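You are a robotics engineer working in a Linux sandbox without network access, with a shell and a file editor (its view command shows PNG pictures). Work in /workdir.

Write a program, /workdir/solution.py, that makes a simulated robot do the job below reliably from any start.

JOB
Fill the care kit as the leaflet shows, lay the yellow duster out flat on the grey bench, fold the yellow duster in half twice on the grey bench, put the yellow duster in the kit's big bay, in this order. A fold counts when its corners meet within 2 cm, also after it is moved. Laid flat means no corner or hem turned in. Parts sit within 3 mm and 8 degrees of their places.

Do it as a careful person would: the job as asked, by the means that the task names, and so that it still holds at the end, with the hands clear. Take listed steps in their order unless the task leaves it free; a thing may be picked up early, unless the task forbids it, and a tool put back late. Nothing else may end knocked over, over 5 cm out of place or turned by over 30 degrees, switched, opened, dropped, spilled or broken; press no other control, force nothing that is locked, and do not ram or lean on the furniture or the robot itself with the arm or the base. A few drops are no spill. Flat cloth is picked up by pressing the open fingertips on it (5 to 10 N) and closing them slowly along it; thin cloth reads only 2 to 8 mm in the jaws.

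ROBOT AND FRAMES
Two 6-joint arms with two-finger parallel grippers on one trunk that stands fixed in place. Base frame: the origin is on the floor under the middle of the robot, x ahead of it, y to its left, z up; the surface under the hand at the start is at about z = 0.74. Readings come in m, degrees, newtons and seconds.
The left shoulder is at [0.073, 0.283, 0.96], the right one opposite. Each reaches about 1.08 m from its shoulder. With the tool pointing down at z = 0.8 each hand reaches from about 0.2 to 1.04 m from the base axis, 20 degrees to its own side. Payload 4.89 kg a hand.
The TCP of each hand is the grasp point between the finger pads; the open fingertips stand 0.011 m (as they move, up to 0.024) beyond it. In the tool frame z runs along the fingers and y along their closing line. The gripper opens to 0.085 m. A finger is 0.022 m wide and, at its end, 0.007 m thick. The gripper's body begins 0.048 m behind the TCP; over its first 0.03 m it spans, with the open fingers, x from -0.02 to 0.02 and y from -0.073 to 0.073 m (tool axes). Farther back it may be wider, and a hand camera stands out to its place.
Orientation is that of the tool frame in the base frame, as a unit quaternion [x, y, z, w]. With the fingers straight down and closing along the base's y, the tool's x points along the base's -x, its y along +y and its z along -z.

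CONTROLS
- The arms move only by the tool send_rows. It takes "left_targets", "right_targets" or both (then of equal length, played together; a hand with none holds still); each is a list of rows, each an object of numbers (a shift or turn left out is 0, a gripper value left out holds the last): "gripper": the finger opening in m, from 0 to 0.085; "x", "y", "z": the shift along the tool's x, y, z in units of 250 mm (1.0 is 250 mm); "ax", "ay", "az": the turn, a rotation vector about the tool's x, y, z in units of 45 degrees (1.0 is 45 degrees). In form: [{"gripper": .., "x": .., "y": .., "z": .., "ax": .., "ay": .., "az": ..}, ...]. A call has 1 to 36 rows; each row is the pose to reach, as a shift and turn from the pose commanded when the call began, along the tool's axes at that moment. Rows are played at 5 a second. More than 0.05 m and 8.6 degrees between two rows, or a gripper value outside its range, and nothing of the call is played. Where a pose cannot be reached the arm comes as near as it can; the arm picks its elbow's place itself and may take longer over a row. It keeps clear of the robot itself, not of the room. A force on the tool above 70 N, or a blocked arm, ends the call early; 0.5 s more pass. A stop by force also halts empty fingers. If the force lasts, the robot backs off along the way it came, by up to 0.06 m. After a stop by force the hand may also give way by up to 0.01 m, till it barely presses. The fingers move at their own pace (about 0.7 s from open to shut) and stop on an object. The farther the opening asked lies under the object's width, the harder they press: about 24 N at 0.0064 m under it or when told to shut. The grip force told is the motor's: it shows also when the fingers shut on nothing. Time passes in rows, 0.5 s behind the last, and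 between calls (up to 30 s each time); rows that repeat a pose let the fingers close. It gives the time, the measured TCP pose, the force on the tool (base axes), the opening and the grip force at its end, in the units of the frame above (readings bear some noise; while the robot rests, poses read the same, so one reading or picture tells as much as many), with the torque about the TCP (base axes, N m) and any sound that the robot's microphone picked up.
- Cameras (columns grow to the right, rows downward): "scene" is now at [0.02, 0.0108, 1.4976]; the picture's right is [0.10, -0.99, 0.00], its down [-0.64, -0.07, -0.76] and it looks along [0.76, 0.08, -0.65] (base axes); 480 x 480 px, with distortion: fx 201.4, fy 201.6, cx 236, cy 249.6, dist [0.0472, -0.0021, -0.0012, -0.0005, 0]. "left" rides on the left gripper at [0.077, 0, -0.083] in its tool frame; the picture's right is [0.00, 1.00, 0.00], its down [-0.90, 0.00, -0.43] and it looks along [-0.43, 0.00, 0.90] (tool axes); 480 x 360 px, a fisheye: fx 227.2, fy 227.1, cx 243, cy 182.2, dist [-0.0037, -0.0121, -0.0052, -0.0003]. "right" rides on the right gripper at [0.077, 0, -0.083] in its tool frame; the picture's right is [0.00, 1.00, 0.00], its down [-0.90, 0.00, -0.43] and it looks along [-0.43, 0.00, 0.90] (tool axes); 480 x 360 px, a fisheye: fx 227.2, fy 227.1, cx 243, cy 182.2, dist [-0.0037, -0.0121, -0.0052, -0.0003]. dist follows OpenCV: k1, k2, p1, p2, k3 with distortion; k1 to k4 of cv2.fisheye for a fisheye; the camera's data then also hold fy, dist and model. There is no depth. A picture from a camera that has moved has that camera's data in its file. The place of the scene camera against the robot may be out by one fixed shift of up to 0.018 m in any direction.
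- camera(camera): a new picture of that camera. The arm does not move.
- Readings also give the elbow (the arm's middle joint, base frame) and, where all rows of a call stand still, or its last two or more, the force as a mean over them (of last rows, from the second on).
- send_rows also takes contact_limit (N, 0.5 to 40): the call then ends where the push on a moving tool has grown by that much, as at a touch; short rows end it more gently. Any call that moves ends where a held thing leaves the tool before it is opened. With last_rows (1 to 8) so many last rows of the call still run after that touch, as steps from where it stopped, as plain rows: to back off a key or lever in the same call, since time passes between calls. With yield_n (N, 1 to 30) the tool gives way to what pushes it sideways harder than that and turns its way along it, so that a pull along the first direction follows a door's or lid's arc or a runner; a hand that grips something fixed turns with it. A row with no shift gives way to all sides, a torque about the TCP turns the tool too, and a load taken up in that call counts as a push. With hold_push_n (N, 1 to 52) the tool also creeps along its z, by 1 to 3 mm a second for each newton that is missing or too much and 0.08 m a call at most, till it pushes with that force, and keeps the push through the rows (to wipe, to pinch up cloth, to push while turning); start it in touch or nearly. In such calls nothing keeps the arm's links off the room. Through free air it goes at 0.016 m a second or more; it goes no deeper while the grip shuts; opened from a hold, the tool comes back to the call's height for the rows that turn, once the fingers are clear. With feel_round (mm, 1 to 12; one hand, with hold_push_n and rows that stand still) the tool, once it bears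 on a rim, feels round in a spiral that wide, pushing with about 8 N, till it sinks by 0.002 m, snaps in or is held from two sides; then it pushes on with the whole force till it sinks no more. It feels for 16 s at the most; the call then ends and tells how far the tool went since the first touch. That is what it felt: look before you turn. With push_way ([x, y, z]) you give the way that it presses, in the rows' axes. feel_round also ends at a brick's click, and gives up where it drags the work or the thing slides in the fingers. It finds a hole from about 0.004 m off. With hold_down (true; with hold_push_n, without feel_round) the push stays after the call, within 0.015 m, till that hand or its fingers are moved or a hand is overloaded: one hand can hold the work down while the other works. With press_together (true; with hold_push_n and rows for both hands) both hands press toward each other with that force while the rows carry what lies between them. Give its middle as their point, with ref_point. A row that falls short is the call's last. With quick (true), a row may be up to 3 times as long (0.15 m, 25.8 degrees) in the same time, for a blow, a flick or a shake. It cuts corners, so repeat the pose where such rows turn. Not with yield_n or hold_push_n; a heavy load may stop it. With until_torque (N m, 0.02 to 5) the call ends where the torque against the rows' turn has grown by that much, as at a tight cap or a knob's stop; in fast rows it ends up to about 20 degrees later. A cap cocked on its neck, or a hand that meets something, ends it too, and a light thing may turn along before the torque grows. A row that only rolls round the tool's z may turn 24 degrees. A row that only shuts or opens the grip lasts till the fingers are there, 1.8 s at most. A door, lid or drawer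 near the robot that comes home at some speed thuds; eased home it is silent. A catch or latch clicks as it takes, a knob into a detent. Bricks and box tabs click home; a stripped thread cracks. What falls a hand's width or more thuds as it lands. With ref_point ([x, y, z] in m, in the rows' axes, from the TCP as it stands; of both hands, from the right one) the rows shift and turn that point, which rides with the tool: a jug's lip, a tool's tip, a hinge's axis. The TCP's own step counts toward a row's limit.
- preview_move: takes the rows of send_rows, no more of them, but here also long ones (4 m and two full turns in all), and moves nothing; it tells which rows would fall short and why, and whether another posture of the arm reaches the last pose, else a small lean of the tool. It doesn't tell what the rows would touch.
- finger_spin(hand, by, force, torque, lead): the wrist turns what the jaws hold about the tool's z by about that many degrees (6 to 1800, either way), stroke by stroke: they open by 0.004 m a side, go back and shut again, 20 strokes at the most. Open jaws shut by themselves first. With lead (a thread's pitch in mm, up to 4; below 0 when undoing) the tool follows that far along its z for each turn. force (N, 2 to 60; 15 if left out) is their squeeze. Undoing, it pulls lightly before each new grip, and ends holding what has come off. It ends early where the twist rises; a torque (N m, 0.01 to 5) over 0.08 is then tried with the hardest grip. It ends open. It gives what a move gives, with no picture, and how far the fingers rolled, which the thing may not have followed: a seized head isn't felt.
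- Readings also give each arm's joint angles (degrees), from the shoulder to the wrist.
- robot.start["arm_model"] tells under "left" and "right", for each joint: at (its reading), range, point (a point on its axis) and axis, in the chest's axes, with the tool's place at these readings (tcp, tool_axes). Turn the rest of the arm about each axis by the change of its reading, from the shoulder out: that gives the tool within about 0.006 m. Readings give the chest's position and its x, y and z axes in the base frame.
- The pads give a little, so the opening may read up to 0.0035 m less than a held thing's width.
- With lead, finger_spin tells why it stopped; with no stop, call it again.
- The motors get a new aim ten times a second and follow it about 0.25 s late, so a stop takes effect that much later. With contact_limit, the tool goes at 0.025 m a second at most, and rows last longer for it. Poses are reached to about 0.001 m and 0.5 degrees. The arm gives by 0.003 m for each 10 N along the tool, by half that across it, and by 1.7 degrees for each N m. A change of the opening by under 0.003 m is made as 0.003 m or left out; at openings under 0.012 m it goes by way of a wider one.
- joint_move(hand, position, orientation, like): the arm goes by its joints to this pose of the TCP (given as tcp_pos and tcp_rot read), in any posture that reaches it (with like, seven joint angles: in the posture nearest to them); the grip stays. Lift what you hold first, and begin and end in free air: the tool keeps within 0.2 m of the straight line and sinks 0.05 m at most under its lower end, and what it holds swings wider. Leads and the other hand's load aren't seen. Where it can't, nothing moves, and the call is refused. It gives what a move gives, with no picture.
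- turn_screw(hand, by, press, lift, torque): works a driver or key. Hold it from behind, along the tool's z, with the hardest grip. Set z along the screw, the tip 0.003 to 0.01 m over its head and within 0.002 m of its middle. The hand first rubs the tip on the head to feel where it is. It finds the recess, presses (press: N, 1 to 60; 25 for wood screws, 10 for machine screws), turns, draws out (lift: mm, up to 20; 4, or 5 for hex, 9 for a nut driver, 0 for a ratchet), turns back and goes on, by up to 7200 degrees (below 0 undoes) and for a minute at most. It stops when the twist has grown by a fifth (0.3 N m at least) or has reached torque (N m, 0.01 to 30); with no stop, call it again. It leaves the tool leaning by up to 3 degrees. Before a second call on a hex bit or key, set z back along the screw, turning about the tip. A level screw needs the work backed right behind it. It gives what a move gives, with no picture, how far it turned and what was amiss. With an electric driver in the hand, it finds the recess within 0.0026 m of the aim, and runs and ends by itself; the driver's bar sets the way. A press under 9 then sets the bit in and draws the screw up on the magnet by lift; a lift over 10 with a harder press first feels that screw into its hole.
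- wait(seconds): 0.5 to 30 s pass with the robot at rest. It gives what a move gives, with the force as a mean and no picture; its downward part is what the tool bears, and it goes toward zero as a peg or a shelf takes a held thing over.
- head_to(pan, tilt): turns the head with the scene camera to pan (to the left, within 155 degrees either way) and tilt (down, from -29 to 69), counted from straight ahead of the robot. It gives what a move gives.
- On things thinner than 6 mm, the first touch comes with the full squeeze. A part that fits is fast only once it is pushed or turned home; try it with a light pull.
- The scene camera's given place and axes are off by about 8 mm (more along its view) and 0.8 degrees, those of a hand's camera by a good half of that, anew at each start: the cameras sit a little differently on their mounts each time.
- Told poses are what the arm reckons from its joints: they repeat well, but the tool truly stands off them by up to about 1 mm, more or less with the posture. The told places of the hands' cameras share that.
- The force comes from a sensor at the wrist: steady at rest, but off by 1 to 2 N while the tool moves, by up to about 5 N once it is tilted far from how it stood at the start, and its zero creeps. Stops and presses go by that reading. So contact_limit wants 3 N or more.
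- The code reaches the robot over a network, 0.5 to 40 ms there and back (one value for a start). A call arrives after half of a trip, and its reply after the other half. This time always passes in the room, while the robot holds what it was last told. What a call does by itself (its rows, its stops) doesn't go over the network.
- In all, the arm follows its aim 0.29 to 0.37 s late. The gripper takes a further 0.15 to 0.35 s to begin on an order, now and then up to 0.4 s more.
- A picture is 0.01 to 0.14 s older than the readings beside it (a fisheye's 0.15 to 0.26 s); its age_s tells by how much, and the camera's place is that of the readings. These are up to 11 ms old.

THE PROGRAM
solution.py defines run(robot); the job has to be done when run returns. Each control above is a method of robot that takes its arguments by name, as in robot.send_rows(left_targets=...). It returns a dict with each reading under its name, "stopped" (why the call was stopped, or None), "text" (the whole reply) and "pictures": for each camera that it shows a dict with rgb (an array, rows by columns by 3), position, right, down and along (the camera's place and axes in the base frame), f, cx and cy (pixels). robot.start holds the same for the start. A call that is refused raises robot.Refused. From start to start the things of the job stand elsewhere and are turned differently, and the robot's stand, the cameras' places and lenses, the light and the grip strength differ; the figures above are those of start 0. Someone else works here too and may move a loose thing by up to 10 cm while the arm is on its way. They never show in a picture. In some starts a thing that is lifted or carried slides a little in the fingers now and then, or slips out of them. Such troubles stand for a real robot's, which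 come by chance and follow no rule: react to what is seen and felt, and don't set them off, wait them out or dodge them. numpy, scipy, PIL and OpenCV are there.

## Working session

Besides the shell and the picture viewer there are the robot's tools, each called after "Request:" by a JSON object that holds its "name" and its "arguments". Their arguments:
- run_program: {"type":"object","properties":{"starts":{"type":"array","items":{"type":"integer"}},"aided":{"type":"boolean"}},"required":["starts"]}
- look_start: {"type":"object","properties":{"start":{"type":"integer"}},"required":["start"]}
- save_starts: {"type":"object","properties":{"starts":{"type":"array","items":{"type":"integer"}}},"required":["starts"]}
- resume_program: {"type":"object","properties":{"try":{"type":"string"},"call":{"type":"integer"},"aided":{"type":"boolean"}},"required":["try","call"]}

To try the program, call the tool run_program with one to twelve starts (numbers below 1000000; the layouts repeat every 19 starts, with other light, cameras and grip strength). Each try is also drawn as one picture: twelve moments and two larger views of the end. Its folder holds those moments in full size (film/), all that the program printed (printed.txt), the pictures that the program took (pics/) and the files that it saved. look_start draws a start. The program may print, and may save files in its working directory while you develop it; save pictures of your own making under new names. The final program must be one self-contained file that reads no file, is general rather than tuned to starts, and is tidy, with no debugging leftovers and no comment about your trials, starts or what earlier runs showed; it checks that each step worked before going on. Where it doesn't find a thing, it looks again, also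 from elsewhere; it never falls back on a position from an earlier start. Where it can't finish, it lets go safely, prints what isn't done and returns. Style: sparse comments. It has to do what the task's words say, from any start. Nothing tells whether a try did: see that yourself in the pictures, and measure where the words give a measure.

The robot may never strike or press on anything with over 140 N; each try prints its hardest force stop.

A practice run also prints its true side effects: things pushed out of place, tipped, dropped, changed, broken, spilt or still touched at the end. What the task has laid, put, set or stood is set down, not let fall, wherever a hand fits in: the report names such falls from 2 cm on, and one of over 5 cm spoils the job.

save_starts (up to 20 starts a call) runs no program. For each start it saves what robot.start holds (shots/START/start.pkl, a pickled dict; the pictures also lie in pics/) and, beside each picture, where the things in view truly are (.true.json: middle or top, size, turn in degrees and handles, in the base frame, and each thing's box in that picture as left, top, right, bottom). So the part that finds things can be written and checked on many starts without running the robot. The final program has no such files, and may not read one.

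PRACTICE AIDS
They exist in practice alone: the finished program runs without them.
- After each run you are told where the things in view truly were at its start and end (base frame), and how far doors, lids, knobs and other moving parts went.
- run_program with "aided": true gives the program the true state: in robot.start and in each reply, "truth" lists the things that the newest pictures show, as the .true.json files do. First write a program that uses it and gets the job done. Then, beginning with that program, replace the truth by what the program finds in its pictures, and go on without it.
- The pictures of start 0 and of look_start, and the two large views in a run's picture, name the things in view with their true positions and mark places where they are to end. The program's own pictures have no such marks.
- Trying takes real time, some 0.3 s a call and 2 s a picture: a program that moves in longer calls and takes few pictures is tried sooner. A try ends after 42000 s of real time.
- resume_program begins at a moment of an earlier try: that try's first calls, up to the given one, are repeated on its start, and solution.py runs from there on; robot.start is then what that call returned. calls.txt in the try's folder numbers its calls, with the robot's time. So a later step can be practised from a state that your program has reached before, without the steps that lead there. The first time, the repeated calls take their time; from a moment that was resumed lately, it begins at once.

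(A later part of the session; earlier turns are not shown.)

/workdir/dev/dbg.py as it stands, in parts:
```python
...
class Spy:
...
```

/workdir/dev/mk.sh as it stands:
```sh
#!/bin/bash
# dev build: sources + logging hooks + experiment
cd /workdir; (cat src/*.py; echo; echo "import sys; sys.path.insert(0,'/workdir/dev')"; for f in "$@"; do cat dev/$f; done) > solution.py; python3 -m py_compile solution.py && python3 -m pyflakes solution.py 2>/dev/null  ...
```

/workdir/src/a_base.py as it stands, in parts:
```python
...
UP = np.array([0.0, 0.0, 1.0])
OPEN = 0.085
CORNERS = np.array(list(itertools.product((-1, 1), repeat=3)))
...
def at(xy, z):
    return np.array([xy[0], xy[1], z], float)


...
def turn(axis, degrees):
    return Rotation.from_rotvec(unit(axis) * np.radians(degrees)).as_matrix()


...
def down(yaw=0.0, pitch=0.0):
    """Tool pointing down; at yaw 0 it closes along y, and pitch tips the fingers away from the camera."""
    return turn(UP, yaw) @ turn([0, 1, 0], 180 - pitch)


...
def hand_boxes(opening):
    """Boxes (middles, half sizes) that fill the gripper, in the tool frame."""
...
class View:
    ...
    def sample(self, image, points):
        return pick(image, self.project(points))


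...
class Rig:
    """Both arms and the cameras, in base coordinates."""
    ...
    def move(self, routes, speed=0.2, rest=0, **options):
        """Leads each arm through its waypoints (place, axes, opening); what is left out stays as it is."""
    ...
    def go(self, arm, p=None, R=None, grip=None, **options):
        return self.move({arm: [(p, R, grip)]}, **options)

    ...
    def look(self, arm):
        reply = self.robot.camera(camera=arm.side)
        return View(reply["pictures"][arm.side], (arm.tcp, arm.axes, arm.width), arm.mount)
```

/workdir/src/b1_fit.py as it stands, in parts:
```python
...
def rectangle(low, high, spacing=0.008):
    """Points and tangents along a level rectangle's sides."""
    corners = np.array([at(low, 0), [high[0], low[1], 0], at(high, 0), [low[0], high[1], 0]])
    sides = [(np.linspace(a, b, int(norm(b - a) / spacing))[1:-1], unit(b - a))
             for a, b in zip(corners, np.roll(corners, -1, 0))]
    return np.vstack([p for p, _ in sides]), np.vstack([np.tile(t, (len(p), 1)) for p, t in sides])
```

```bash
cd /workdir && cat dev/expc.py dev/exp1.py dev/exp3.py dev/exp9.py dev/exp7.py dev/c_old.py; ls runs | tail -30; cat dev/off.py dev/plan.py dev/pic.py dev/sheet.py
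```

```text
from dbg import *
def pinch(rig,spots,w=0.044,push=7):
    rig.move({a:[(at(a.p,max(a.p[2],0.88)),),(at(p,0.86),R,w),(at(p,BENCH+fingertip(w)+0.008),)] for a,(p,R) in spots.items()})
    rig.play({a:[(a.p,a.R,g) for g in [w]*7+list(np.linspace(w,0.013,4))[1:]+[0,0]] for a in spots},hold_push_n=push)
    rig.move({a:[(a.p+0.01*UP,None,0.0)] for a in spots},speed=0.05)
    rig.robot.say('pinch',[(a.tcp,a.width) for a in spots])
def release(rig,arms,d,z=0.028,w=0.04,sweep=0.02):
    rig.move({a:[(at(a.p,BENCH+z),)] for a in arms},speed=0.05)
    rig.move({a:[(None,None,w),(a.p+d*sweep,)] for a in arms},speed=0.05)
    rig.move({a:[(at(a.p,0.88),)] for a in arms},speed=0.12)
def pair(rig,mid,z,D,yaw=0,splay=0):
    o={}
    for a in rig.arms:
        P=at(mid,z)+a.sign*D/2*toward(yaw+90); o[a]=(P,a.leaning(P,turn(toward(yaw),-a.sign*splay)@down(yaw-a.sign*90)))
    return o
def route(*ps): return {a:[x[a] for x in ps] for a in ps[0]}
def show(spy,rig,name,grid,front,by):
    L,R=rig.arms; p=at([front+0.22,by],1.08)
    rig.move({b:[(at(b.p,max(b.p[2],0.95)),)] for b in rig.arms})
    rig.move({L:[(p,L.leaning(p,down()),OPEN)],R:[(at([0.45,-0.4],1.0),down())]},rest=2)
    v=rig.look(L); draw(name+'.png',v,grid,true=spy.duster()[0]); spy.say(name,spy.duster())
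    return np.array(spy.duster()[0])
def quad(c):
    c=c[np.argsort(c[:,0])]; n=c[:2][np.argsort(-c[:2,1])]; f=c[2:][np.argsort(-c[2:,1])]
    return n[0],n[1],f[0],f[1]



def plough(rig,spots,bite=0.045,push=8):
    """spots: arm -> (place on the edge, inward, yaw, tilt)"""
    w=bite+0.011
    P={a:(e+u*(bite-w/2),turn(np.cross(UP,-u),tilt)@down(yaw),u) for a,(e,u,yaw,tilt) in spots.items()}
    rig.move({a:[(at(a.p,max(a.p[2],0.9)),),(at(p,0.9)+(len(P)>1)*0.06*R[:,0],R,w),(at(p,0.86),),(at(p-R[:,2]*0.03,BENCH+fingertip(w)+0.008),)] for a,(p,R,u) in P.items()},rest=2)
    G=[w]*10+list(np.arange(w,0.012,-0.004))[1:]+[0,0,0]
    rig.play({a:[(a.p+P[a][2]*(w-h)/2,a.R,g) for g,h in zip(G,[w]+G)] for a in spots},hold_push_n=push)
    rig.move({a:[(a.p+0.01*UP,None,0.0)] for a in spots},speed=0.05)
    rig.robot.say('plough',[(a.tcp,a.width) for a in spots])
from dbg import *
def pinch(rig,spots):
    rig.move({a:[(at(a.p,max(a.p[2],0.90)),),(at(p,0.88),R,PINCH),(at(p,BENCH+fingertip(PINCH)+0.012),)] for a,(p,R) in spots.items()})
    rig.play({a:[(a.p,a.R,g) for g in [PINCH]*9+[0.027,0.02,0.013,0,0]] for a in spots},hold_push_n=7)
    for a in spots: print('  pinch',a.side,a.tcp,a.force,a.width,rig.robot.last[a.side+'_finger_force'])
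    rig.move({a:[(a.p+0.03*UP,None,0.0)] for a in spots},speed=0.08)
    rig.settle(*spots)
    rig.robot.say('w',[a.width for a in spots])
    return [a.width>0.001 for a in spots]
def pairs(o):
    n=len(o.corners); out=[]
    for i in range(n):
        j=(i+1)%n; L=norm(o.after[i]); u=unit(o.after[i]); inw=np.array([-u[1],u[0]])
        qi,qj=o.squareness(i),o.squareness(j)
        if L<0.16 or L>SIDE+0.03: continue
        ins=lambda a:0.022/np.tan(np.radians(np.clip(a,35,90))/2)*0.5+0.011
        p,q=o.corners[i]+u*ins(o.angles[i])+inw*0.011,o.corners[j]-u*ins(o.angles[j])+inw*0.011
        if max(qi,qj)>0.3: out.append((1+max(qi,qj)*min(L/SIDE,1)**2+(L>SIDE-0.03)*(0.5+min(qi,qj)),p,q,True))
    for i,j in itertools.combinations(range(n),2):
        if max(o.angles[i],o.angles[j])>150: continue
        p,q=[o.corners[k]+0.022*unit(unit(o.after[k])+unit(o.before[k])) for k in (i,j)]
        if norm(p-q)>0.11: out.append((min(norm(p-q),0.3)+0.1*(o.squareness(i)+o.squareness(j)),p,q,False))
    return sorted(out,key=lambda t:-t[0])
def run(robot):
    spy=Spy(robot); rig=Rig(spy); L,R=rig.arms
    bx,by,_=spy.T['grey bench']['top']; front=bx-0.34
    grid=Grid([front-0.03,by-0.32],[front+0.42,by+0.24],0.001)
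    def park(a): return (at([0.42,a.sign*0.42+by*0.5],1.05),down(),OPEN)
    def top():
        a=L if by>0 else R; p=at([front+0.22,by],1.08)
        rig.move({b:[(at(b.p,max(b.p[2],0.95)),)] for b in rig.arms})
        rig.move({a:[(p,a.leaning(p,down()),OPEN)],rig.other(a):[park(rig.other(a))]},rest=2)
        v=rig.look(a); return v,Outline(v.sample(yellowness(v),grid.points(0.743))>0.5,grid)
    for it in range(5):
        v,o=top(); spy.say('it',it,'area',round(o.area/SIDE**2,3),spy.duster())
        ch=None
        for s,p,q,hem in pairs(o):
            if p[1]<q[1]: p,q=q,p
            for p,q in ((p,q),(q,p)):
                yaw=heading(p-q)-90; yaw=wrap(yaw)
                if abs(yaw)<=110 and L.reaches(at(p,0.88),down(yaw)) and R.reaches(at(q,0.88),down(yaw)): ch=(s,p,q,hem,yaw); break
            if ch: break
        draw(f'top{it}.png',v,grid,o,ch[1:3] if ch else (),true=spy.duster()[0])
        if spy.duster()[1]>0.97 or it==4: break
        s,p,q,hem,yaw=ch; print('  choice',ch,o.angles.round())
        rig.move({a:[(at(x,1.0)+[0,a.sign*0.05,0],a.leaning(at(x,1.0),down(yaw)))] for a,x in ((L,p),(R,q))})
        ok=pinch(rig,{L:(p,down(yaw)),R:(q,down(yaw))})
        if not all(ok):
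            rig.move({a:[(None,None,0.04)] for a in rig.arms}); continue
        D=norm(p-q); mid=(p+q)/2
        def pose(x,z,D,yaw=0,y=None):
            y=by-max(0,D/2-0.15) if y is None else y
            o={}
            for a in rig.arms:
                P=at([x,y],z)+a.sign*D/2*toward(yaw+90); o[a]=(P,a.leaning(P,down(yaw)))
            return o
        def route(*ps): return {a:[x[a] for x in ps] for a in rig.arms}
        rig.move(route(pose(mid[0],0.92,D,yaw,mid[1]),pose(front+0.1,1.12,D,yaw/2),pose(front+0.06,1.14,D)))
        if not hem:
            st=rig.move({a:[(a.p+[0,a.sign*(0.44-D)/2,0],)] for a in rig.arms},speed=0.05,contact_limit=3)
            rig.settle(L,R); D=norm(L.p-R.p)-0.015; spy.say('taut',D,L.force,R.force)
        rig.look(); print('  hang',spy.duster())
        rig.move(route(pose(front-0.03,1.14,D),pose(front-0.03,0.88,D)))
        rig.move(route(pose(front+0.1,0.82,D),pose(front+0.27,0.79,D),pose(front+0.31,0.772,D)),speed=0.12)
        rig.look(); spy.say('laid',L.width,R.width,L.force,R.force,spy.duster())
        rig.move({a:[(None,None,0.03),(a.p+0.06*UP,)] for a in rig.arms},speed=0.1)
from dbg import *
def pinch(rig,spots,w=0.044,push=7):
    rig.move({a:[(at(a.p,max(a.p[2],0.88)),),(at(p,0.86),R,w),(at(p,BENCH+fingertip(w)+0.008),)] for a,(p,R) in spots.items()})
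    rig.play({a:[(a.p,a.R,g) for g in [w]*7+list(np.linspace(w,0.013,4))[1:]+[0,0]] for a in spots},hold_push_n=push)
    rig.move({a:[(a.p+0.01*UP,None,0.0)] for a in spots},speed=0.05)
    rig.robot.say('pinch',[(a.tcp,a.width) for a in spots])
def release(rig,arms,d,z=0.028,w=0.04,sweep=0.02):
    rig.move({a:[(at(a.p,BENCH+z),)] for a in arms},speed=0.05)
    for a in arms: rig.look(a)
    rig.move({a:[(None,None,w),(a.p+d*sweep,)] for a in arms},speed=0.05)
    for a in arms: rig.look(a)
    rig.move({a:[(at(a.p,0.88),)] for a in arms},speed=0.12)
def pair(rig,mid,z,D,yaw=0,splay=0):
    o={}
    for a in rig.arms:
        P=at(mid,z)+a.sign*D/2*toward(yaw+90); o[a]=(P,a.leaning(P,turn(toward(yaw),-a.sign*splay)@down(yaw-a.sign*90)))
    return o
def route(*ps): return {a:[x[a] for x in ps] for a in ps[0]}
def show(spy,rig,name,grid,front,by):
    L,R=rig.arms; p=at([front+0.22,by],1.08)
    rig.move({b:[(at(b.p,max(b.p[2],0.95)),)] for b in rig.arms})
    rig.move({L:[(p,L.leaning(p,down()),OPEN)],R:[(at([0.45,-0.4],1.0),down())]},rest=2)
    v=rig.look(L); draw(name+'.png',v,grid,true=spy.duster()[0]); spy.say(name,spy.duster())
    return np.array(spy.duster()[0])
def quad(c):
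    c=c[np.argsort(c[:,0])]; n=c[:2][np.argsort(-c[:2,1])]; f=c[2:][np.argsort(-c[2:,1])]
    return n[0],n[1],f[0],f[1]
@quiet
def run(robot):
    spy=Spy(robot); rig=Rig(spy); L,R=rig.arms
    bx,by=.745,.01; front=bx-.34
    grid=Grid([front-0.03,by-0.25],[front+0.42,by+0.25],0.001)
    rig.look(); nl,nr,fl,fr=quad(np.array(spy.duster()[0]))
    u=unit(at(nl-nr,0)); inw=np.cross(u,UP); yaw=heading(inw)
    p,q=nl+inw*0.03-u*0.014,nr+inw*0.03+u*0.014
    pinch(rig,{L:(p,down(yaw-90)),R:(q,down(yaw+90))})
    D=norm(p-q); mid=(p+q)/2
    rig.move(route(pair(rig,mid+[0.05,0,0],0.9,D,yaw),pair(rig,[front+0.33,by],1.10,D)),rest=4)
    rig.look(); spy.say('hang',spy.duster())
    rig.move(route(pair(rig,[front+0.34,by],1.07,D),pair(rig,[front+0.09,by],0.80,D),pair(rig,[front+0.05,by],0.785,D)),speed=0.12)
    rig.look(); spy.say('laid',spy.duster())
    release(rig,rig.arms,toward(180),sweep=0)
    nl,nr,fl,fr=quad(show(spy,rig,'flat',grid,front,by))
    ml,mr=(nl+fl)/2,(nr+fr)/2; u=unit(at(ml-mr,0)); yaw=heading(u)-90
    p,q=ml-u*0.014,mr+u*0.014; D=norm(p-q); mid=(p+q)/2
    pinch(rig,{L:(p,down(yaw-90)),R:(q,down(yaw+90))})
    rig.move(route(pair(rig,mid,0.95,D,yaw)),speed=0.12,rest=4); rig.look(); spy.say('hang',spy.duster())
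    rig.move(route(pair(rig,[front+0.1,by],0.94,D),pair(rig,[front+0.25,by],0.79,D),pair(rig,[front+0.28,by],0.78,D)),speed=0.1)
    rig.look(); spy.say('laid',spy.duster())
    release(rig,rig.arms,toward(0),0.032,0.03,0.04)
    show(spy,rig,'fold1',grid,front,by)
from dbg import *
def pinch(rig,spots,w=0.044,push=7):
    rig.move({a:[(at(a.p,max(a.p[2],0.88)),),(at(p,0.86),R,w),(at(p,BENCH+fingertip(w)+0.008),)] for a,(p,R) in spots.items()})
    rig.play({a:[(a.p,a.R,g) for g in [w]*7+list(np.linspace(w,0.013,4))[1:]+[0,0]] for a in spots},hold_push_n=push)
    rig.move({a:[(a.p+0.01*UP,None,0.0)] for a in spots},speed=0.05)
    rig.robot.say('pinch',[(a.tcp,a.width) for a in spots])
def release(rig,arms,d,z=0.028,w=0.04,sweep=0.02):
    rig.move({a:[(at(a.p,BENCH+z),)] for a in arms},speed=0.05)
    rig.move({a:[(None,None,w),(a.p+d*sweep,)] for a in arms},speed=0.05)
    rig.move({a:[(at(a.p,0.88),)] for a in arms},speed=0.12)
def pair(rig,mid,z,D,yaw=0,splay=0):
    o={}
    for a in rig.arms:
        P=at(mid,z)+a.sign*D/2*toward(yaw+90); o[a]=(P,a.leaning(P,turn(toward(yaw),-a.sign*splay)@down(yaw-a.sign*90)))
    return o
def route(*ps): return {a:[x[a] for x in ps] for a in ps[0]}
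def show(spy,rig,name,grid,front,by):
    L,R=rig.arms; p=at([front+0.22,by],1.08)
    rig.move({b:[(at(b.p,max(b.p[2],0.95)),)] for b in rig.arms})
    rig.move({L:[(p,L.leaning(p,down()),OPEN)],R:[(at([0.45,-0.4],1.0),down())]},rest=2)
    v=rig.look(L); draw(name+'.png',v,grid,true=spy.duster()[0]); spy.say(name,spy.duster())
    return np.array(spy.duster()[0])
def quad(c):
    c=c[np.argsort(c[:,0])]; n=c[:2][np.argsort(-c[:2,1])]; f=c[2:][np.argsort(-c[2:,1])]
    return n[0],n[1],f[0],f[1]

def plough(rig,spots,w=0.06,push=8):
    rig.move({a:[(at(a.p,max(a.p[2],0.9)),),(at(p,0.9)+0.06*R[:,0],R,w),(at(p,0.86),),(at(p,BENCH+fingertip(w)+0.010),)] for a,(p,R) in spots.items()})
    rig.play({a:[(a.p,a.R,g) for g in [w]*9+list(np.arange(w,0.012,-0.007))[1:]+[0,0]] for a in spots},hold_push_n=push)
    rig.move({a:[(a.p+0.01*UP,None,0.0)] for a in spots},speed=0.05)
    rig.robot.say('plough',[(a.tcp,a.width) for a in spots])

@quiet
def run(robot):
    spy=Spy(robot); rig=Rig(spy); L,R=rig.arms
    bx,by=.745,.01; front=bx-.34
    grid=Grid([front-0.03,by-0.25],[front+0.42,by+0.47],0.001)
    rig.move({a:[(at([0.55,a.sign*0.25],0.95),down())] for a in rig.arms})
    rig.look(); nl,nr,fl,fr=quad(np.array(spy.duster()[0]))
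    mn,mf=(nl+nr)/2,(fl+fr)/2; u=unit(at(mf-mn,0)); yaw=heading(u)
    p,q=mn+u*0.014,mf-u*0.014; D=norm(p-q); mid=(p+q)/2
    def two(y,z,x=front+0.185): return {L:(at([x-D/2,y],z),down()),R:(at([x+D/2,y],z),down())}
    rig.move({L:[(at(p,0.95)+[0,0.1,0],)],R:[(at(q,0.95)-[0,0.1,0],)]})
    pinch(rig,{L:(p,down(yaw)),R:(q,down(yaw))}); print(rig.gap({}))
    rig.move(route(two(mid[1],0.95,mid[0])),speed=0.12)
    h=BENCH+0.024+0.135
    rig.move(route(two(by-0.16,0.95),two(by-0.16,h+0.012)),speed=0.12,rest=3); rig.look(); spy.say('hang',spy.duster(),rig.gap({}))
    rig.move(route(two(by-0.04,h-0.015),two(by+0.085,0.785),two(by+0.10,0.78)),speed=0.1)
    rig.look(); spy.say('laid',spy.duster())
    release(rig,rig.arms,toward(90),0.036,0.04,0.03)
    rig.move({R:[(at([0.6,-0.25],0.95),)]})
    c=show(spy,rig,'fold1',grid,front,by)
from dbg import *
def pinch(rig,spots,w=0.044,push=7):
    rig.move({a:[(at(a.p,max(a.p[2],0.88)),),(at(p,0.86),R,w),(at(p,BENCH+fingertip(w)+0.008),)] for a,(p,R) in spots.items()})
    rig.play({a:[(a.p,a.R,g) for g in [w]*7+list(np.linspace(w,0.013,4))[1:]+[0,0]] for a in spots},hold_push_n=push)
    rig.move({a:[(a.p+0.01*UP,None,0.0)] for a in spots},speed=0.05)
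    rig.robot.say('pinch',[(a.tcp,a.width) for a in spots])
def release(rig,arms,d,z=0.028,w=0.04,sweep=0.02):
    rig.move({a:[(at(a.p,BENCH+z),)] for a in arms},speed=0.05)
    rig.move({a:[(None,None,w),(a.p+d*sweep,)] for a in arms},speed=0.05)
    rig.move({a:[(at(a.p,0.88),)] for a in arms},speed=0.12)
def pair(rig,mid,z,D,yaw=0,splay=0):
    o={}
    for a in rig.arms:
        P=at(mid,z)+a.sign*D/2*toward(yaw+90); o[a]=(P,a.leaning(P,turn(toward(yaw),-a.sign*splay)@down(yaw-a.sign*90)))
    return o
def route(*ps): return {a:[x[a] for x in ps] for a in ps[0]}
def show(spy,rig,name,grid,front,by):
    L,R=rig.arms; p=at([front+0.22,by],1.08)
    rig.move({b:[(at(b.p,max(b.p[2],0.95)),)] for b in rig.arms})
    rig.move({L:[(p,L.leaning(p,down()),OPEN)],R:[(at([0.45,-0.4],1.0),down())]},rest=2)
    v=rig.look(L); draw(name+'.png',v,grid,true=spy.duster()[0]); spy.say(name,spy.duster())
    return np.array(spy.duster()[0])
def quad(c):
    c=c[np.argsort(c[:,0])]; n=c[:2][np.argsort(-c[:2,1])]; f=c[2:][np.argsort(-c[2:,1])]
    return n[0],n[1],f[0],f[1]



def plough(rig,spots,bite=0.045,push=8):
    """spots: arm -> (place on the edge, inward, yaw, tilt)"""
    w=bite+0.011
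    P={a:(e+u*(bite-w/2),turn(np.cross(UP,-u),tilt)@down(yaw),u) for a,(e,u,yaw,tilt) in spots.items()}
    rig.move({a:[(at(a.p,max(a.p[2],0.9)),),(at(p,0.9)+(len(P)>1)*0.06*R[:,0],R,w),(at(p,0.86),),(at(p-R[:,2]*0.03,BENCH+fingertip(w)+0.008),)] for a,(p,R,u) in P.items()},rest=2)
    G=[w]*10+list(np.arange(w,0.012,-0.004))[1:]+[0,0,0]
    rig.play({a:[(a.p+P[a][2]*(w-h)/2,a.R,g) for g,h in zip(G,[w]+G)] for a in spots},hold_push_n=push)
    rig.move({a:[(a.p+0.01*UP,None,0.0)] for a in spots},speed=0.05)
    rig.robot.say('plough',[(a.tcp,a.width) for a in spots])

@quiet
def run(robot):
    spy=Spy(robot); rig=Rig(spy); L,R=rig.arms
    bx,by=.745,.01; front=bx-.34
    grid=Grid([front-0.03,by-0.25],[front+0.42,by+0.47],0.001)
    rig.move({a:[(at([0.5,0.05+a.sign*0.2],0.95),down(-a.sign*90))] for a in rig.arms},rest=2)
    rig.look(); c=np.array(spy.duster()[0]); cn,cf=c[1:3].mean(0),c[[0,3]].mean(0)
    u=unit(at(cf-cn,0)); lf=np.cross(UP,u); yaw=heading(u)
    q,p=cf+lf*0.015,cf+lf*(0.152-0.015); S=norm(cf-cn)
    plough(rig,{L:(p,-u,yaw-90,3.5),R:(q,-u,yaw+90,3.5)})
    print(spy.duster())
    def two(s,z): return {a:(at(x-u*s,z+0.024),down(yaw-a.sign*90)) for a,x in ((L,p),(R,q))}
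    rig.move(route(two(0.08,0.795),two(0.16,0.855),two(S-0.085,0.79),two(S-0.045,0.754)),speed=0.1,rest=1)
    rig.look(L); rig.look(R); spy.say('laid',spy.duster())
    rig.move({a:[(None,None,0.04)] for a in rig.arms},rest=1)
    rig.look(R); spy.say('open',spy.duster())
    rig.move(route(two(S-0.04,0.749),two(S+0.035,0.749)),speed=0.05);rig.look(R); spy.say('swept',spy.duster())
    rig.move(route(two(S+0.035,0.88)),speed=0.1)
    rig.move({R:[(at([0.5,-0.25],0.95),)]})
    c=show(spy,rig,'fold2',grid,front,by)
    if np.ptp(c[:,:2],axis=0).max()>0.03: return
    rig.move({a:[(at([0.5,0.05+a.sign*0.2],0.95),down(-a.sign*90))] for a in rig.arms},rest=2)
    e=c[1:3].mean(0)+u*0.153; q,p=e+lf*0.017,e+lf*(0.152-0.015); D=norm(p-q); mid=(p+q)/2
    plough(rig,{L:(p,-u,yaw-90,5),R:(q,-u,yaw+90,5)},0.04); rig.look(L); rig.look(R); print(spy.duster())
    y=by+0.31; wall=bx-0.297
    rig.move(route(pair(rig,mid-u*0.06,0.84,D,yaw),pair(rig,mid-u*0.1,0.95,D,yaw),pair(rig,[front-0.03,y],0.95,D),pair(rig,[front-0.03,y],0.87,D)),speed=0.12,rest=2); rig.look(); spy.say('hang',spy.duster(),rig.gap({}))
    rig.move(route(pair(rig,[wall+0.03,y],0.85,D),pair(rig,[wall+0.11,y],0.80,D),pair(rig,[wall+0.135,y],0.783,D)),speed=0.08,rest=1); rig.look(L); rig.look(R); spy.say('laid',spy.duster())
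    rig.move({a:[(None,None,0.04)] for a in rig.arms},rest=1); rig.move({a:[(at(a.p,0.92),)] for a in rig.arms}); rig.move({R:[(at([0.5,-0.1],0.95),)]})
    p=at([bx-0.15,by+0.325],1.0); rig.go(L,p,L.leaning(p,down()),OPEN,rest=2); v=rig.look(L); draw('bay.png',v,grid,true=spy.duster()[0],z=0.75); spy.say(spy.duster())


# ---------------------------------------------------------------- seeing the duster

SIDE = 0.30
PINCH = 0.034


def yellowness(view):
    r, g, b = np.moveaxis(cv2.GaussianBlur(view.rgb.astype(np.float32), (0, 0), 0.6), -1, 0)
    return ((g - b > 0.22 * g + 8) & (g - b > 0.66 * (r - b)) & (r > 0.85 * g)).astype(np.float32)


class Outline:
    """The duster's outline on the bench, anticlockwise, and its corners."""

    def __init__(self, mask, grid):
        mask = cv2.morphologyEx(mask.astype(np.uint8), cv2.MORPH_OPEN, np.ones((5, 5)))
        contours, _ = cv2.findContours(mask, cv2.RETR_EXTERNAL, cv2.CHAIN_APPROX_NONE)
        contour = max(contours, key=cv2.contourArea, default=None)
        self.area = 0 if contour is None else cv2.contourArea(contour) * grid.cell ** 2
        if self.area < 0.004:
            raise Trouble("the duster is not in sight")
        self.points = grid.place(contour[:, 0, ::-1])
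        self.corners = grid.place(cv2.approxPolyDP(contour, 0.008 / grid.cell, True)[:, 0, ::-1])
        m = cv2.moments(contour)
        self.middle = grid.place([m["m01"] / m["m00"], m["m10"] / m["m00"]])
        self.after = np.roll(self.corners, -1, 0) - self.corners
        self.before = -np.roll(self.after, 1, 0)
        self.angles = np.array([(heading(b) - heading(a)) % 360 for a, b in zip(self.after, self.before)])

    def squareness(self, i):
        """Near 1 where two straight hems meet at a right angle."""
        shorter = min(norm(self.after[i]), norm(self.before[i]))
        return np.exp(-((self.angles[i] - 90) / 14) ** 2) * min(1, shorter / 0.07)
023_start35
023_start37
024_start21
025_start21
026_start21
027_start21
028_start21
029_start19
029_start20
029_start21
029_start25
029_start26
029_start29
029_start31
029_start32
029_start34
029_start35
029_start36
029_start37
030_start34
031_start19
031_start21
031_start25
031_start26
031_start29
031_start32
031_start35
031_start36
031_start37
031_start41
import pickle,glob,sys,types,json,numpy as np
sys.path.insert(0,'/workdir/dev')
np.set_printoptions(precision=4,suppress=True,linewidth=200)
exec('\n'.join(open(f).read() for f in sorted(glob.glob('/workdir/src/*.py'))))
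def fake(i):
    r=types.SimpleNamespace(start=pickle.load(open(f'/workdir/shots/{i}/start.pkl','rb'))); return Rig(r)
def loadview(f,mount=None,opening=0.085):
    from PIL import Image
    f=f.replace('.png',''); p=json.load(open(f+'.json')); p['rgb']=np.array(Image.open(f+'.png').convert('RGB'))
    C=np.array([p['right'],p['down'],p['along']]).T; T=np.array([[0,1,0],[-.9026,0,-.4304],[-.4304,0,.9026]]).T
    R=C@T.T; return View(p,(np.array(p['position'])-R@[.077,0,-.083],R,opening),np.zeros(6) if mount is None else mount)
from tr import truth
N=['cream filler stick','orange filler stick','brown filler stick','black filler stick','round wax brush','green wax tin','red wax tin','oil bottle']
def pics(run,cam): return sorted(glob.glob(f'/workdir/runs/{run}/pics/*_{cam}.png'))
def runs(prefix): return sorted((d.split('/')[-1] for d in glob.glob(f'/workdir/runs/{prefix}_*')),key=lambda s:int(s.split('start')[1]))
def lay(run): return int(run.split('start')[1])%19
def truepart(run,k):
    t=truth(lay(run))[N[k]]; ax=UP
    if t['tilt']>80: ax=toward(180 if lay(run)==12 else 0)
    return Part(list(SHAPES)[k],t['centre'],ax)
def overlay(v,things,sc=2,box=None):
    im=cv2.resize(v.rgb,None,fx=sc,fy=sc,interpolation=cv2.INTER_CUBIC)
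    for t in things:
        p=t.edges(v.p)[0]
        for o in things: p=p[~o.hides(p,v.p)]
        for u in v.project(p): cv2.circle(im,tuple((((u+.5)*sc-.5)*8).astype(int).tolist()),4,(0,255,255),-1,shift=3)
    if box is not None:
        u=((v.project(box[0])+.5)*sc).astype(int); h=box[1]; im=np.pad(im,((h,h),(h,h),(0,0)))[max(u[1],0):max(u[1],0)+2*h,max(u[0],0):max(u[0],0)+2*h]; im=cv2.resize(im,(2*h,2*h)) if im.size else np.zeros((2*h,2*h,3),np.uint8)
    return im[::-1,::-1]
def tile(ims,cols,out='/workdir/dev/a.png'):
    ims=list(ims)+[np.zeros_like(ims[0])]*(-len(ims)%cols)
    cv2.imwrite(out,np.vstack([np.hstack(ims[i:i+cols]) for i in range(0,len(ims),cols)])[...,::-1])
_truth=truth
def fulltruth(run):
    T=_truth(lay(run))
    for n,c,t in pickle.load(open(f'/workdir/runs/{run}/truthlog.pkl','rb')):
        for o in t or []: T.setdefault(o['name'],o)
    return T
from off import *
import time
class Mock:
    def __init__(s,i): s.start=pickle.load(open(f'/workdir/shots/{i}/start.pkl','rb')); s.t=0
def mock(i):
    rig=Rig(Mock(i)); T=truth(i); sc=Scene(rig); rig.t=0; rig.mingap=1
    def play(rows,**o):
        for arm,r in rows.items():
            for p,R,g in r:
                if not arm.reaches(p,R,0.002): print('   !! unreachable',arm.side,p,round(arm.roll(p,R))); break
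            arm.p,arm.R,arm.grip=r[-1]; arm.tcp,arm.axes=arm.p,arm.R; arm.width=arm.grip+0.005; arm.force=np.zeros(3)
        rig.mingap=min(rig.mingap,rig.gap({}))
        rig.t+=len(r)/5+.5
    rig.play=play; rig.look=lambda arm:None; rig.settle=lambda *a:None
    b=T['grey bench']; b=b.get('top') or b.get('centre'); sc.front=b[0]-.34; sc.end=b[1]+.64; rig.left.parked=at([.42,min(.5,sc.end-.2)],1.02),down()
    sc.tray=Tray([b[0]-.14,b[1]+.325],0)
    t=T.get('polish parts board') or dict(centre=[b[0]-.15,b[1]-.32],yaw=-90); sc.board=Board(t['centre'],t['yaw']+90)
    t=T.get('care kit leaflet') or dict(centre=[b[0]+.16,b[1]+.03],yaw=-90); sc.leaflet=Leaflet(t['centre'],t['yaw']+90)
    for k,n in enumerate(SHAPES):
        if N[k] not in T: print('no truth',n); continue
        t=T[N[k]]; ax=UP
        if t['tilt']>80: ax=toward(180 if i==12 else 30)
        elif t['tilt']>2: ax=turn([1,1,0],t['tilt'])@UP
        sc.parts[n]=Part(n,t['centre'],ax)
    c=T['yellow duster']['centre']; g=Grid(np.array(c)-.09,np.array(c)+.09,.01); sc.duster=np.vstack([g.points(z).reshape(-1,3) for z in(.77,.81)]); sc.update()
    return sc
Part.settle=lambda s,*a,**k:setattr(s,'mark',1) or 1
Part.shows=lambda s,*a:True
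Part.likeness=lambda s,*a,**k:[1]
Kit.follow_tray=lambda s,*a:0
def lower(s,depth,limit=0):
    arm=s.held.arm; z=s.carried().rims()[:,2].min(); floor=FLOOR if s.scene.tray.outside(s.carried().p)==0 else s.scene.level(s.carried().p)
    s.rig.go(arm,arm.p-min(depth,z-floor)*UP); return depth>z-floor
Kit.lower=lower
def ang(R): return 'y%.0f l%.0f'%(wrap(heading(R[:,1])-90),np.degrees(np.arccos(min(1,-R[2,2]))))
def hook(cls,name,before):
    f=getattr(cls,name)
    def g(self,*a,**k): before(self,*a,**k); return f(self,*a,**k)
    setattr(cls,name,g)
hook(Kit,'take',lambda s,g:print('  %s %s %s o%.0f w%.0f'%(g.part.name,g.arm.side[0],ang(g.R),g.opening*1000,g.worth*1000),end=' '))
hook(Kit,'set_down',lambda s,spin,place:print('-> SET',place.round(2),ang(spin@s.held.R)))
hook(Kit,'insert',lambda s,spin:print('-> IN',ang(spin@s.held.R)))
def seek(s,n,l): raise Lost(n)
Kit.seek=seek
if __name__=='__main__':
  for i in map(int,sys.argv[1:]):
    t=time.time(); sc=mock(i); print('== layout',i)
    try: Kit(sc).fill()
    except Lost as e: print('LOST',e)
    print('  sim %.0f cpu %.0f mingap %.3f'%(sc.rig.t,time.time()-t,sc.rig.mingap))
import sys,glob,pickle
def pic(run,n):
    d=f'/workdir/runs/{run}'; log=pickle.load(open(d+'/truthlog.pkl','rb')); fs=[f for f in sorted(glob.glob(d+'/pics/*.png'),key=lambda f:int(f.split('/')[-1].split('_')[0])) if '/000_' not in f]
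    k=max(i for i,e in enumerate(log) if e[0]<=n); return fs[k]
if __name__=='__main__':
    for a in sys.argv[2:]: s,n=a.split(':'); print(pic(f'{sys.argv[1]}_start{s}',int(n)))
import sys
from PIL import Image, ImageDraw
# usage: sheet.py out cols scale [r] files...
out=sys.argv[1]; cols=int(sys.argv[2]); sc=float(sys.argv[3]); fs=sys.argv[4:]
rot=fs[0]=='r'
if rot: fs=fs[1:]
import os
fs=[f for f in fs if os.path.exists(f)]
ims=[Image.open(f).convert('RGB') for f in fs]
if rot: ims=[i.rotate(180) if 'scene' not in f else i for i,f in zip(ims,fs)]
ims=[i.resize((int(i.width*sc),int(i.height*sc)),Image.LANCZOS) for i in ims]
w=max(i.width for i in ims); h=max(i.height for i in ims)
W=Image.new('RGB',(w*cols,h*((len(ims)+cols-1)//cols)))
for k,im in enumerate(ims):
    ImageDraw.Draw(im).text((3,3),'/'.join(fs[k].split('/')[-3:]).replace('pics/',''),fill=(0,255,255))
    W.paste(im,((k%cols)*w,(k//cols)*h))
W.save(out)
```

```bash
cd /workdir && sed -n 64,100p runs/031_start29/log.txt | cut -c1-250; python3 dev/sheet.py dev/a.png 3 1.0 r $(python3 dev/pic.py 031 29:171 29:173 29:175 19:100 29:81 37:146)
```

```text
   [139] send_rows: stop stopped in row 9 (left hand): the force on the tool changed [[0.6879, 0.2948, 0.8108]]
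[139 291s 362r]   lower True foot 5.9 [-0.5 -0.5  0.3]
[144 297s 370r]   tray went 0.1 0.97
[144 297s 370r]   home True mark 0.46 [-0.1, 0.1, -1.6] err [0.4, -0.0, -1.6] tilt 1/0
[144 297s 370r] TAKE brush right [ 0.746  -0.2513  0.7545] yaw 0 lean 0 open 0.053 worth 0.032
brush: it is not where it was
[146 302s 376r] SEEK brush [ 0.746  -0.2513  0.7545]
[152 313s 392r]   found [ 0.7457 -0.2509  0.7531] 0.75 err [0.7, 1.1, 0.1] tilt 90/88
[152 313s 392r] TAKE brush right [ 0.7457 -0.2509  0.7531] yaw 4 lean 0 open 0.053 worth 0.032
[159 327s 408r]   took w 0.0284 mark 0.66 err [0.4, 1.1, 1.4] tilt 93/88
[159 327s 408r] SET [0.675  0.14   0.7544] yaw -270 lean 1
[163 337s 424r]   hold mark 0.66 in hand [26.0, -0.0, 10.6] err [-1.3, 1.3, 1.8] tilt 93/88 w 0.0284
   [165] send_rows: stop stopped in row 6 (right hand): the force on the tool changed[[0.6754, 0.1661, 0.7646]]
[165 340s 428r]   lower True foot -1.4 [0.6 0.2 1.4]
[169 345s 436r] TAKE brush left [0.6754 0.1407 0.754 ] yaw -270 lean 42 open 0.053 worth 0.019
   [175] send_rows: stop stopped in row 2 (left hand): the force on the tool changed [[0.6768, 0.1958, 0.7888]]
brush: the hand touched something on its way to it
[175 360s 452r] ABANDON
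[180 367s 463r] SEEK brush [0.6759 0.1582 0.7747]
[186 381s 479r]   found [0.6767 0.1399 0.7533] 0.60 err [0.7, 0.9, 0.3] tilt 90/88
[186 381s 479r] TAKE brush left [0.6767 0.1399 0.7533] yaw -270 lean 42 open 0.053 worth 0.019
   [190] send_rows: stop stopped in row 2 (left hand): the force on the tool changed [[0.6767, 0.1953, 0.7882]]
brush: the hand touched something on its way to it
[190 391s 490r] ABANDON
[195 398s 501r] SEEK brush [0.6768 0.1569 0.7741]
[201 411s 516r]   found [0.6766 0.1401 0.7537] 0.61 err [0.6, 1.1, 0.7] tilt 90/88
[201 411s 517r] TAKE brush left [0.6766 0.1401 0.7537] yaw -270 lean 42 open 0.053 worth 0.019
   [205] send_rows: stop stopped in row 2 (left hand): the force on the tool changed [[0.6765, 0.1963, 0.7887]]
brush: the hand touched something on its way to it
[205 422s 527r] ABANDON
[210 428s 536r] SEEK brush [0.6766 0.1586 0.7753]
[216 442s 551r]   found [0.6767 0.14   0.7536] 0.62 err [0.7, 1.0, 0.6] tilt 90/88
[216 442s 551r] TAKE brush left [0.6767 0.14   0.7536] yaw -270 lean 42 open 0.053 worth 0.019
   [220] send_rows: stop stopped in row 2 (left hand): the force on the tool changed [[0.6772, 0.1969, 0.7891]]
brush: the hand touched something on its way to it
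[220 451s 561r] ABANDON
[225 458s 571r] SEEK brush [0.6769 0.1589 0.7753]
```

View /workdir/dev/a.png

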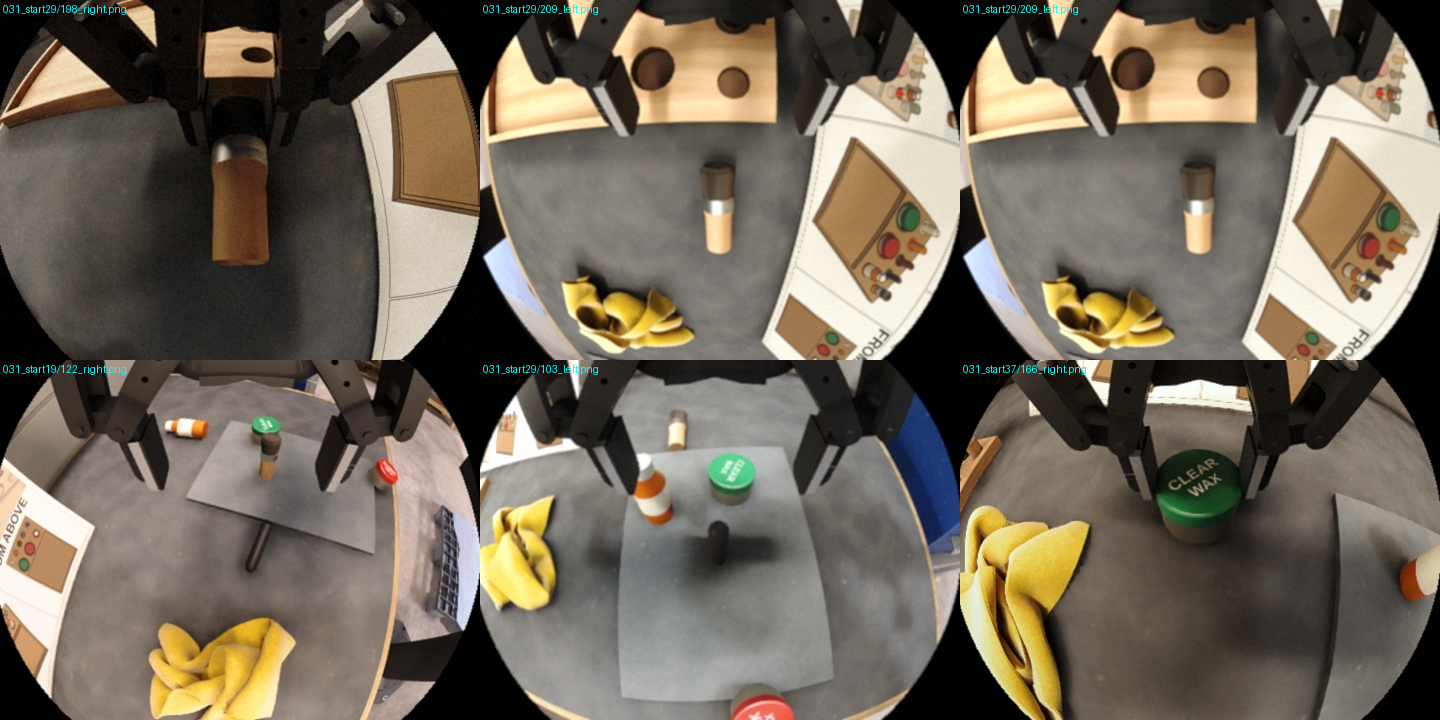

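```bash
cd /workdir && ls runs/031_start29 runs/031_start29/film; cat runs/031_start29/printed.txt | head -20; head -3 runs/031_start29/log.txt | cut -c1-300; grep -n "^17[0-9]" runs/031_start29/calls.txt | cut -c1-200
```

```text
runs/031_start29:
calls.txt
film
film.png
holds.pkl
log.txt
pics
printed.txt
solution.py
truthlog.pkl

runs/031_start29/film:
00_0s.png
01_28s.png
02_59s.png
03_95s.png
04_124s.png
05_156s.png
06_197s.png
07_254s.png
08_319s.png
09_449s.png
10_568s.png
11_700s.png
[21 38s 55r] front 0.355 tray [0.5551 0.3349 0.762 ] 0.94 board 0.89 leaflet [0.8567 0.1199 0.74  ] -4 0.98 [0.852, 0.115, 0.873] [0.0, -1.1, 3.7, -0.1, 4.5, 0.3] [0.8, 2.6, 2.5, -7.4, 4.1, -6.8]
     green tin 0.86 err [0.6, 1.2, -0.1] tilt 0/0
     red tin 0.77 err [-0.4, 0.8, 0.0] tilt 14/14
170:170 347.0 s send_rows
171:171 352.7 s send_rows
172:172 357.6 s send_rows
173:173 357.6 s camera
174:174 358.8 s send_rows
175:175 360.4 s send_rows
176:176 361.4 s wait
177:177 362.4 s wait
178:178 363.3 s send_rows
179:179 364.5 s send_rows
```

View /workdir/runs/031_start29/film/09_449s.png

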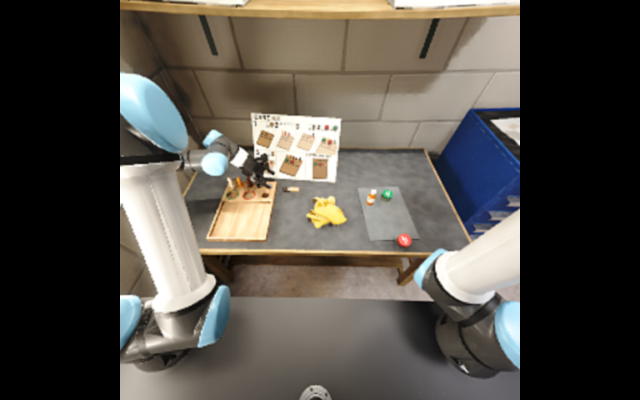

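```bash
cd /workdir && cat > dev/exp13.py <<'EOF'
from dbg import *
@quiet
def run(robot):
    spy=Spy(robot); rig=Rig(spy); L,R=rig.arms
    rig.move({L:[(at([0.55,0.16],0.95),down(0),0.053)],R:[(at([0.55,-0.12],0.95),turn([1,0,0],90)@down(90),OPEN)]},rest=3)
    for k,yaw in enumerate((0,90)):
        rig.go(L,None,down(yaw),rest=3)
        v=rig.look(R)
        # orthographic-like resample in the plane through the left tool's axis
        u,w=np.meshgrid(np.arange(-0.15,0.15,0.0005),np.arange(0.3,-0.05,-0.0005))
        P=L.tcp+u[...,None]*np.array([1,0,0])+w[...,None]*UP
        im=np.ascontiguousarray(v.sample(v.rgb,P))
        im=(255*(im/255.)**0.5).astype(np.uint8)
        for m,s in zip(*hand_boxes(0.053)):
            c=(m+CORNERS*s)@L.axes.T; a,b=c.min(0),c.max(0)
            cv2.rectangle(im,(int((a[0]+.15)/.0005),int((.3-a[2])/.0005)),(int((b[0]+.15)/.0005),int((.3-b[2])/.0005)),(0,255,0),1)
        cv2.imwrite('hand%d.png'%k,im[...,::-1])
EOF
dev/mk.sh exp13.py
```

```text
(no output)
```

Request:
{"name": "run_program", "arguments": {"starts": [2], "aided": true}}

```text
start 2: the program ran to its end; ended at 6 s after 1 calls; force stops 0; side effects: none; picture: runs/032_start2/film.png
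truly, at the start (base frame, m): green wax tin middle [0.511, -0.24, 0.766], turned 22.0 degrees; red wax tin middle [0.444, -0.337, 0.764], turned 176.0 degrees; oil bottle middle [0.732, -0.236, 0.79], turned -5.0 degrees; cream filler stick middle [0.514, -0.383, 0.783], turned -76.0 degrees; orange filler stick middle [0.52, -0.326, 0.783], turned -76.0 degrees; brown filler stick middle [0.586, -0.238, 0.783], turned -76.0 degrees; black filler stick middle [0.591, -0.3, 0.783], turned -76.0 degrees; round wax brush middle [0.699, -0.319, 0.788], turned 16.0 degrees; yellow duster middle [0.604, -0.014, 0.762], its own corners [[0.658, 0.052, 0.741], [0.701, -0.037, 0.741], [0.585, 0.015, 0.797], [0.57, 0.09, 0.741]], 20% lying open; grey bench top [0.745, 0.01, 0.74], turned -90.0 degrees; kit's big bay top [0.544, 0.335, 0.746], turned -90.0 degrees; polish parts board middle [0.601, -0.298, 0.744], turned -76.0 degrees; care kit tray middle [0.605, 0.335, 0.751], turned -90.0 degrees; care kit leaflet middle [0.915, 0.045, 0.873], turned -95.0 degrees
truly, at the end (base frame, m): green wax tin middle [0.511, -0.24, 0.766], turned 22.0 degrees; red wax tin middle [0.444, -0.337, 0.764], turned 176.0 degrees; oil bottle middle [0.732, -0.236, 0.79], turned -5.0 degrees; cream filler stick middle [0.514, -0.383, 0.783], turned -76.0 degrees; orange filler stick middle [0.52, -0.326, 0.783], turned -76.0 degrees; brown filler stick middle [0.586, -0.238, 0.783], turned -76.0 degrees; black filler stick middle [0.591, -0.3, 0.783], turned -76.0 degrees; round wax brush middle [0.699, -0.319, 0.788], turned 16.0 degrees; yellow duster middle [0.604, -0.014, 0.762], its own corners [[0.658, 0.052, 0.741], [0.701, -0.037, 0.741], [0.585, 0.015, 0.797], [0.57, 0.09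, 0.741]], 20% lying open; grey bench top [0.745, 0.01, 0.74], turned -90.0 degrees; kit's big bay top [0.544, 0.335, 0.746], turned -90.0 degrees; polish parts board middle [0.601, -0.298, 0.744], turned -76.0 degrees; care kit tray middle [0.605, 0.335, 0.751], turned -90.0 degrees; care kit leaflet middle [0.915, 0.045, 0.873], turned -95.0 degrees
```

```bash
cd /workdir && cat runs/032_start2/log.txt | tail -8
```

```text
    try: f(robot)
         ~^^^^^^^
  File "solution.py", line 1305, in run
    rig.move({L:[(at([0.55,0.16],0.95),down(0),0.053)],R:[(at([0.55,-0.12],0.95),turn([1,0,0],90)@down(90),OPEN)]},rest=3)
    ~~~~~~~~^^^^^^^^^^^^^^^^^^^^^^^^^^^^^^^^^^^^^^^^^^^^^^^^^^^^^^^^^^^^^^^^^^^^^^^^^^^^^^^^^^^^^^^^^^^^^^^^^^^^^^^^^^^^^^
  File "solution.py", line 360, in move
    raise Trouble(stopped)
<run_path>.Trouble: the left hand fell short
```

```bash
cd /workdir && sed -i 's/rig.move({L:\[(at(\[0.55,0.16\],0.95),down(0),0.053)\],R:\[(at(\[0.55,-0.12\],0.95),turn(\[1,0,0\],90)@down(90),OPEN)\]},rest=3)/rig.go(R,at([0.6,-0.1],1.0),turn([1,0,0],45)@down(90),rest=2); rig.go(L,at([0.6,0.14],0.95),down(0),0.053,rest=3)/' dev/exp13.py && dev/mk.sh exp13.py
```

```text
(no output)
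```

Request:
{"name": "run_program", "arguments": {"starts": [2], "aided": true}}

```text
start 2: the program ran to its end; ended at 11 s after 6 calls; force stops 0; side effects: none; picture: runs/033_start2/film.png
truly, at the start (base frame, m): green wax tin middle [0.511, -0.24, 0.766], turned 22.0 degrees; red wax tin middle [0.444, -0.337, 0.764], turned 176.0 degrees; oil bottle middle [0.732, -0.236, 0.79], turned -5.0 degrees; cream filler stick middle [0.514, -0.383, 0.783], turned -76.0 degrees; orange filler stick middle [0.52, -0.326, 0.783], turned -76.0 degrees; brown filler stick middle [0.586, -0.238, 0.783], turned -76.0 degrees; black filler stick middle [0.591, -0.3, 0.783], turned -76.0 degrees; round wax brush middle [0.699, -0.319, 0.788], turned 16.0 degrees; yellow duster middle [0.604, -0.014, 0.762], its own corners [[0.658, 0.052, 0.741], [0.701, -0.037, 0.741], [0.585, 0.015, 0.797], [0.57, 0.09, 0.741]], 20% lying open; grey bench top [0.745, 0.01, 0.74], turned -90.0 degrees; kit's big bay top [0.544, 0.335, 0.746], turned -90.0 degrees; polish parts board middle [0.601, -0.298, 0.744], turned -76.0 degrees; care kit tray middle [0.605, 0.335, 0.751], turned -90.0 degrees; care kit leaflet middle [0.915, 0.045, 0.873], turned -95.0 degrees
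truly, at the end (base frame, m): green wax tin middle [0.511, -0.24, 0.766], turned 22.0 degrees; red wax tin middle [0.444, -0.337, 0.764], turned 176.0 degrees; oil bottle middle [0.732, -0.236, 0.79], turned -5.0 degrees; cream filler stick middle [0.514, -0.383, 0.783], turned -76.0 degrees; orange filler stick middle [0.52, -0.326, 0.783], turned -76.0 degrees; brown filler stick middle [0.586, -0.238, 0.783], turned -76.0 degrees; black filler stick middle [0.591, -0.3, 0.783], turned -76.0 degrees; round wax brush middle [0.699, -0.319, 0.788], turned 16.0 degrees; yellow duster middle [0.604, -0.014, 0.762], its own corners [[0.658, 0.052, 0.741], [0.701, -0.037, 0.741], [0.585, 0.015, 0.797], [0.57, 0.09, 0.741]], 20% lying open; grey bench top [0.745, 0.01, 0.74], turned -90.0 degrees; kit's big bay top [0.544, 0.335, 0.746], turned -90.0 degrees; care kit tray middle [0.605, 0.335, 0.751], turned -90.0 degrees; polish parts board middle [0.601, -0.298, 0.744], turned -76.0 degrees; care kit leaflet middle [0.915, 0.045, 0.873], turned -95.0 degrees
```

```bash
cd /workdir && cat runs/033_start2/log.txt | tail -3; python3 dev/sheet.py dev/a.png 2 1.0 runs/033_start2/hand0.png runs/033_start2/hand1.png
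```

```text
(no output)
```

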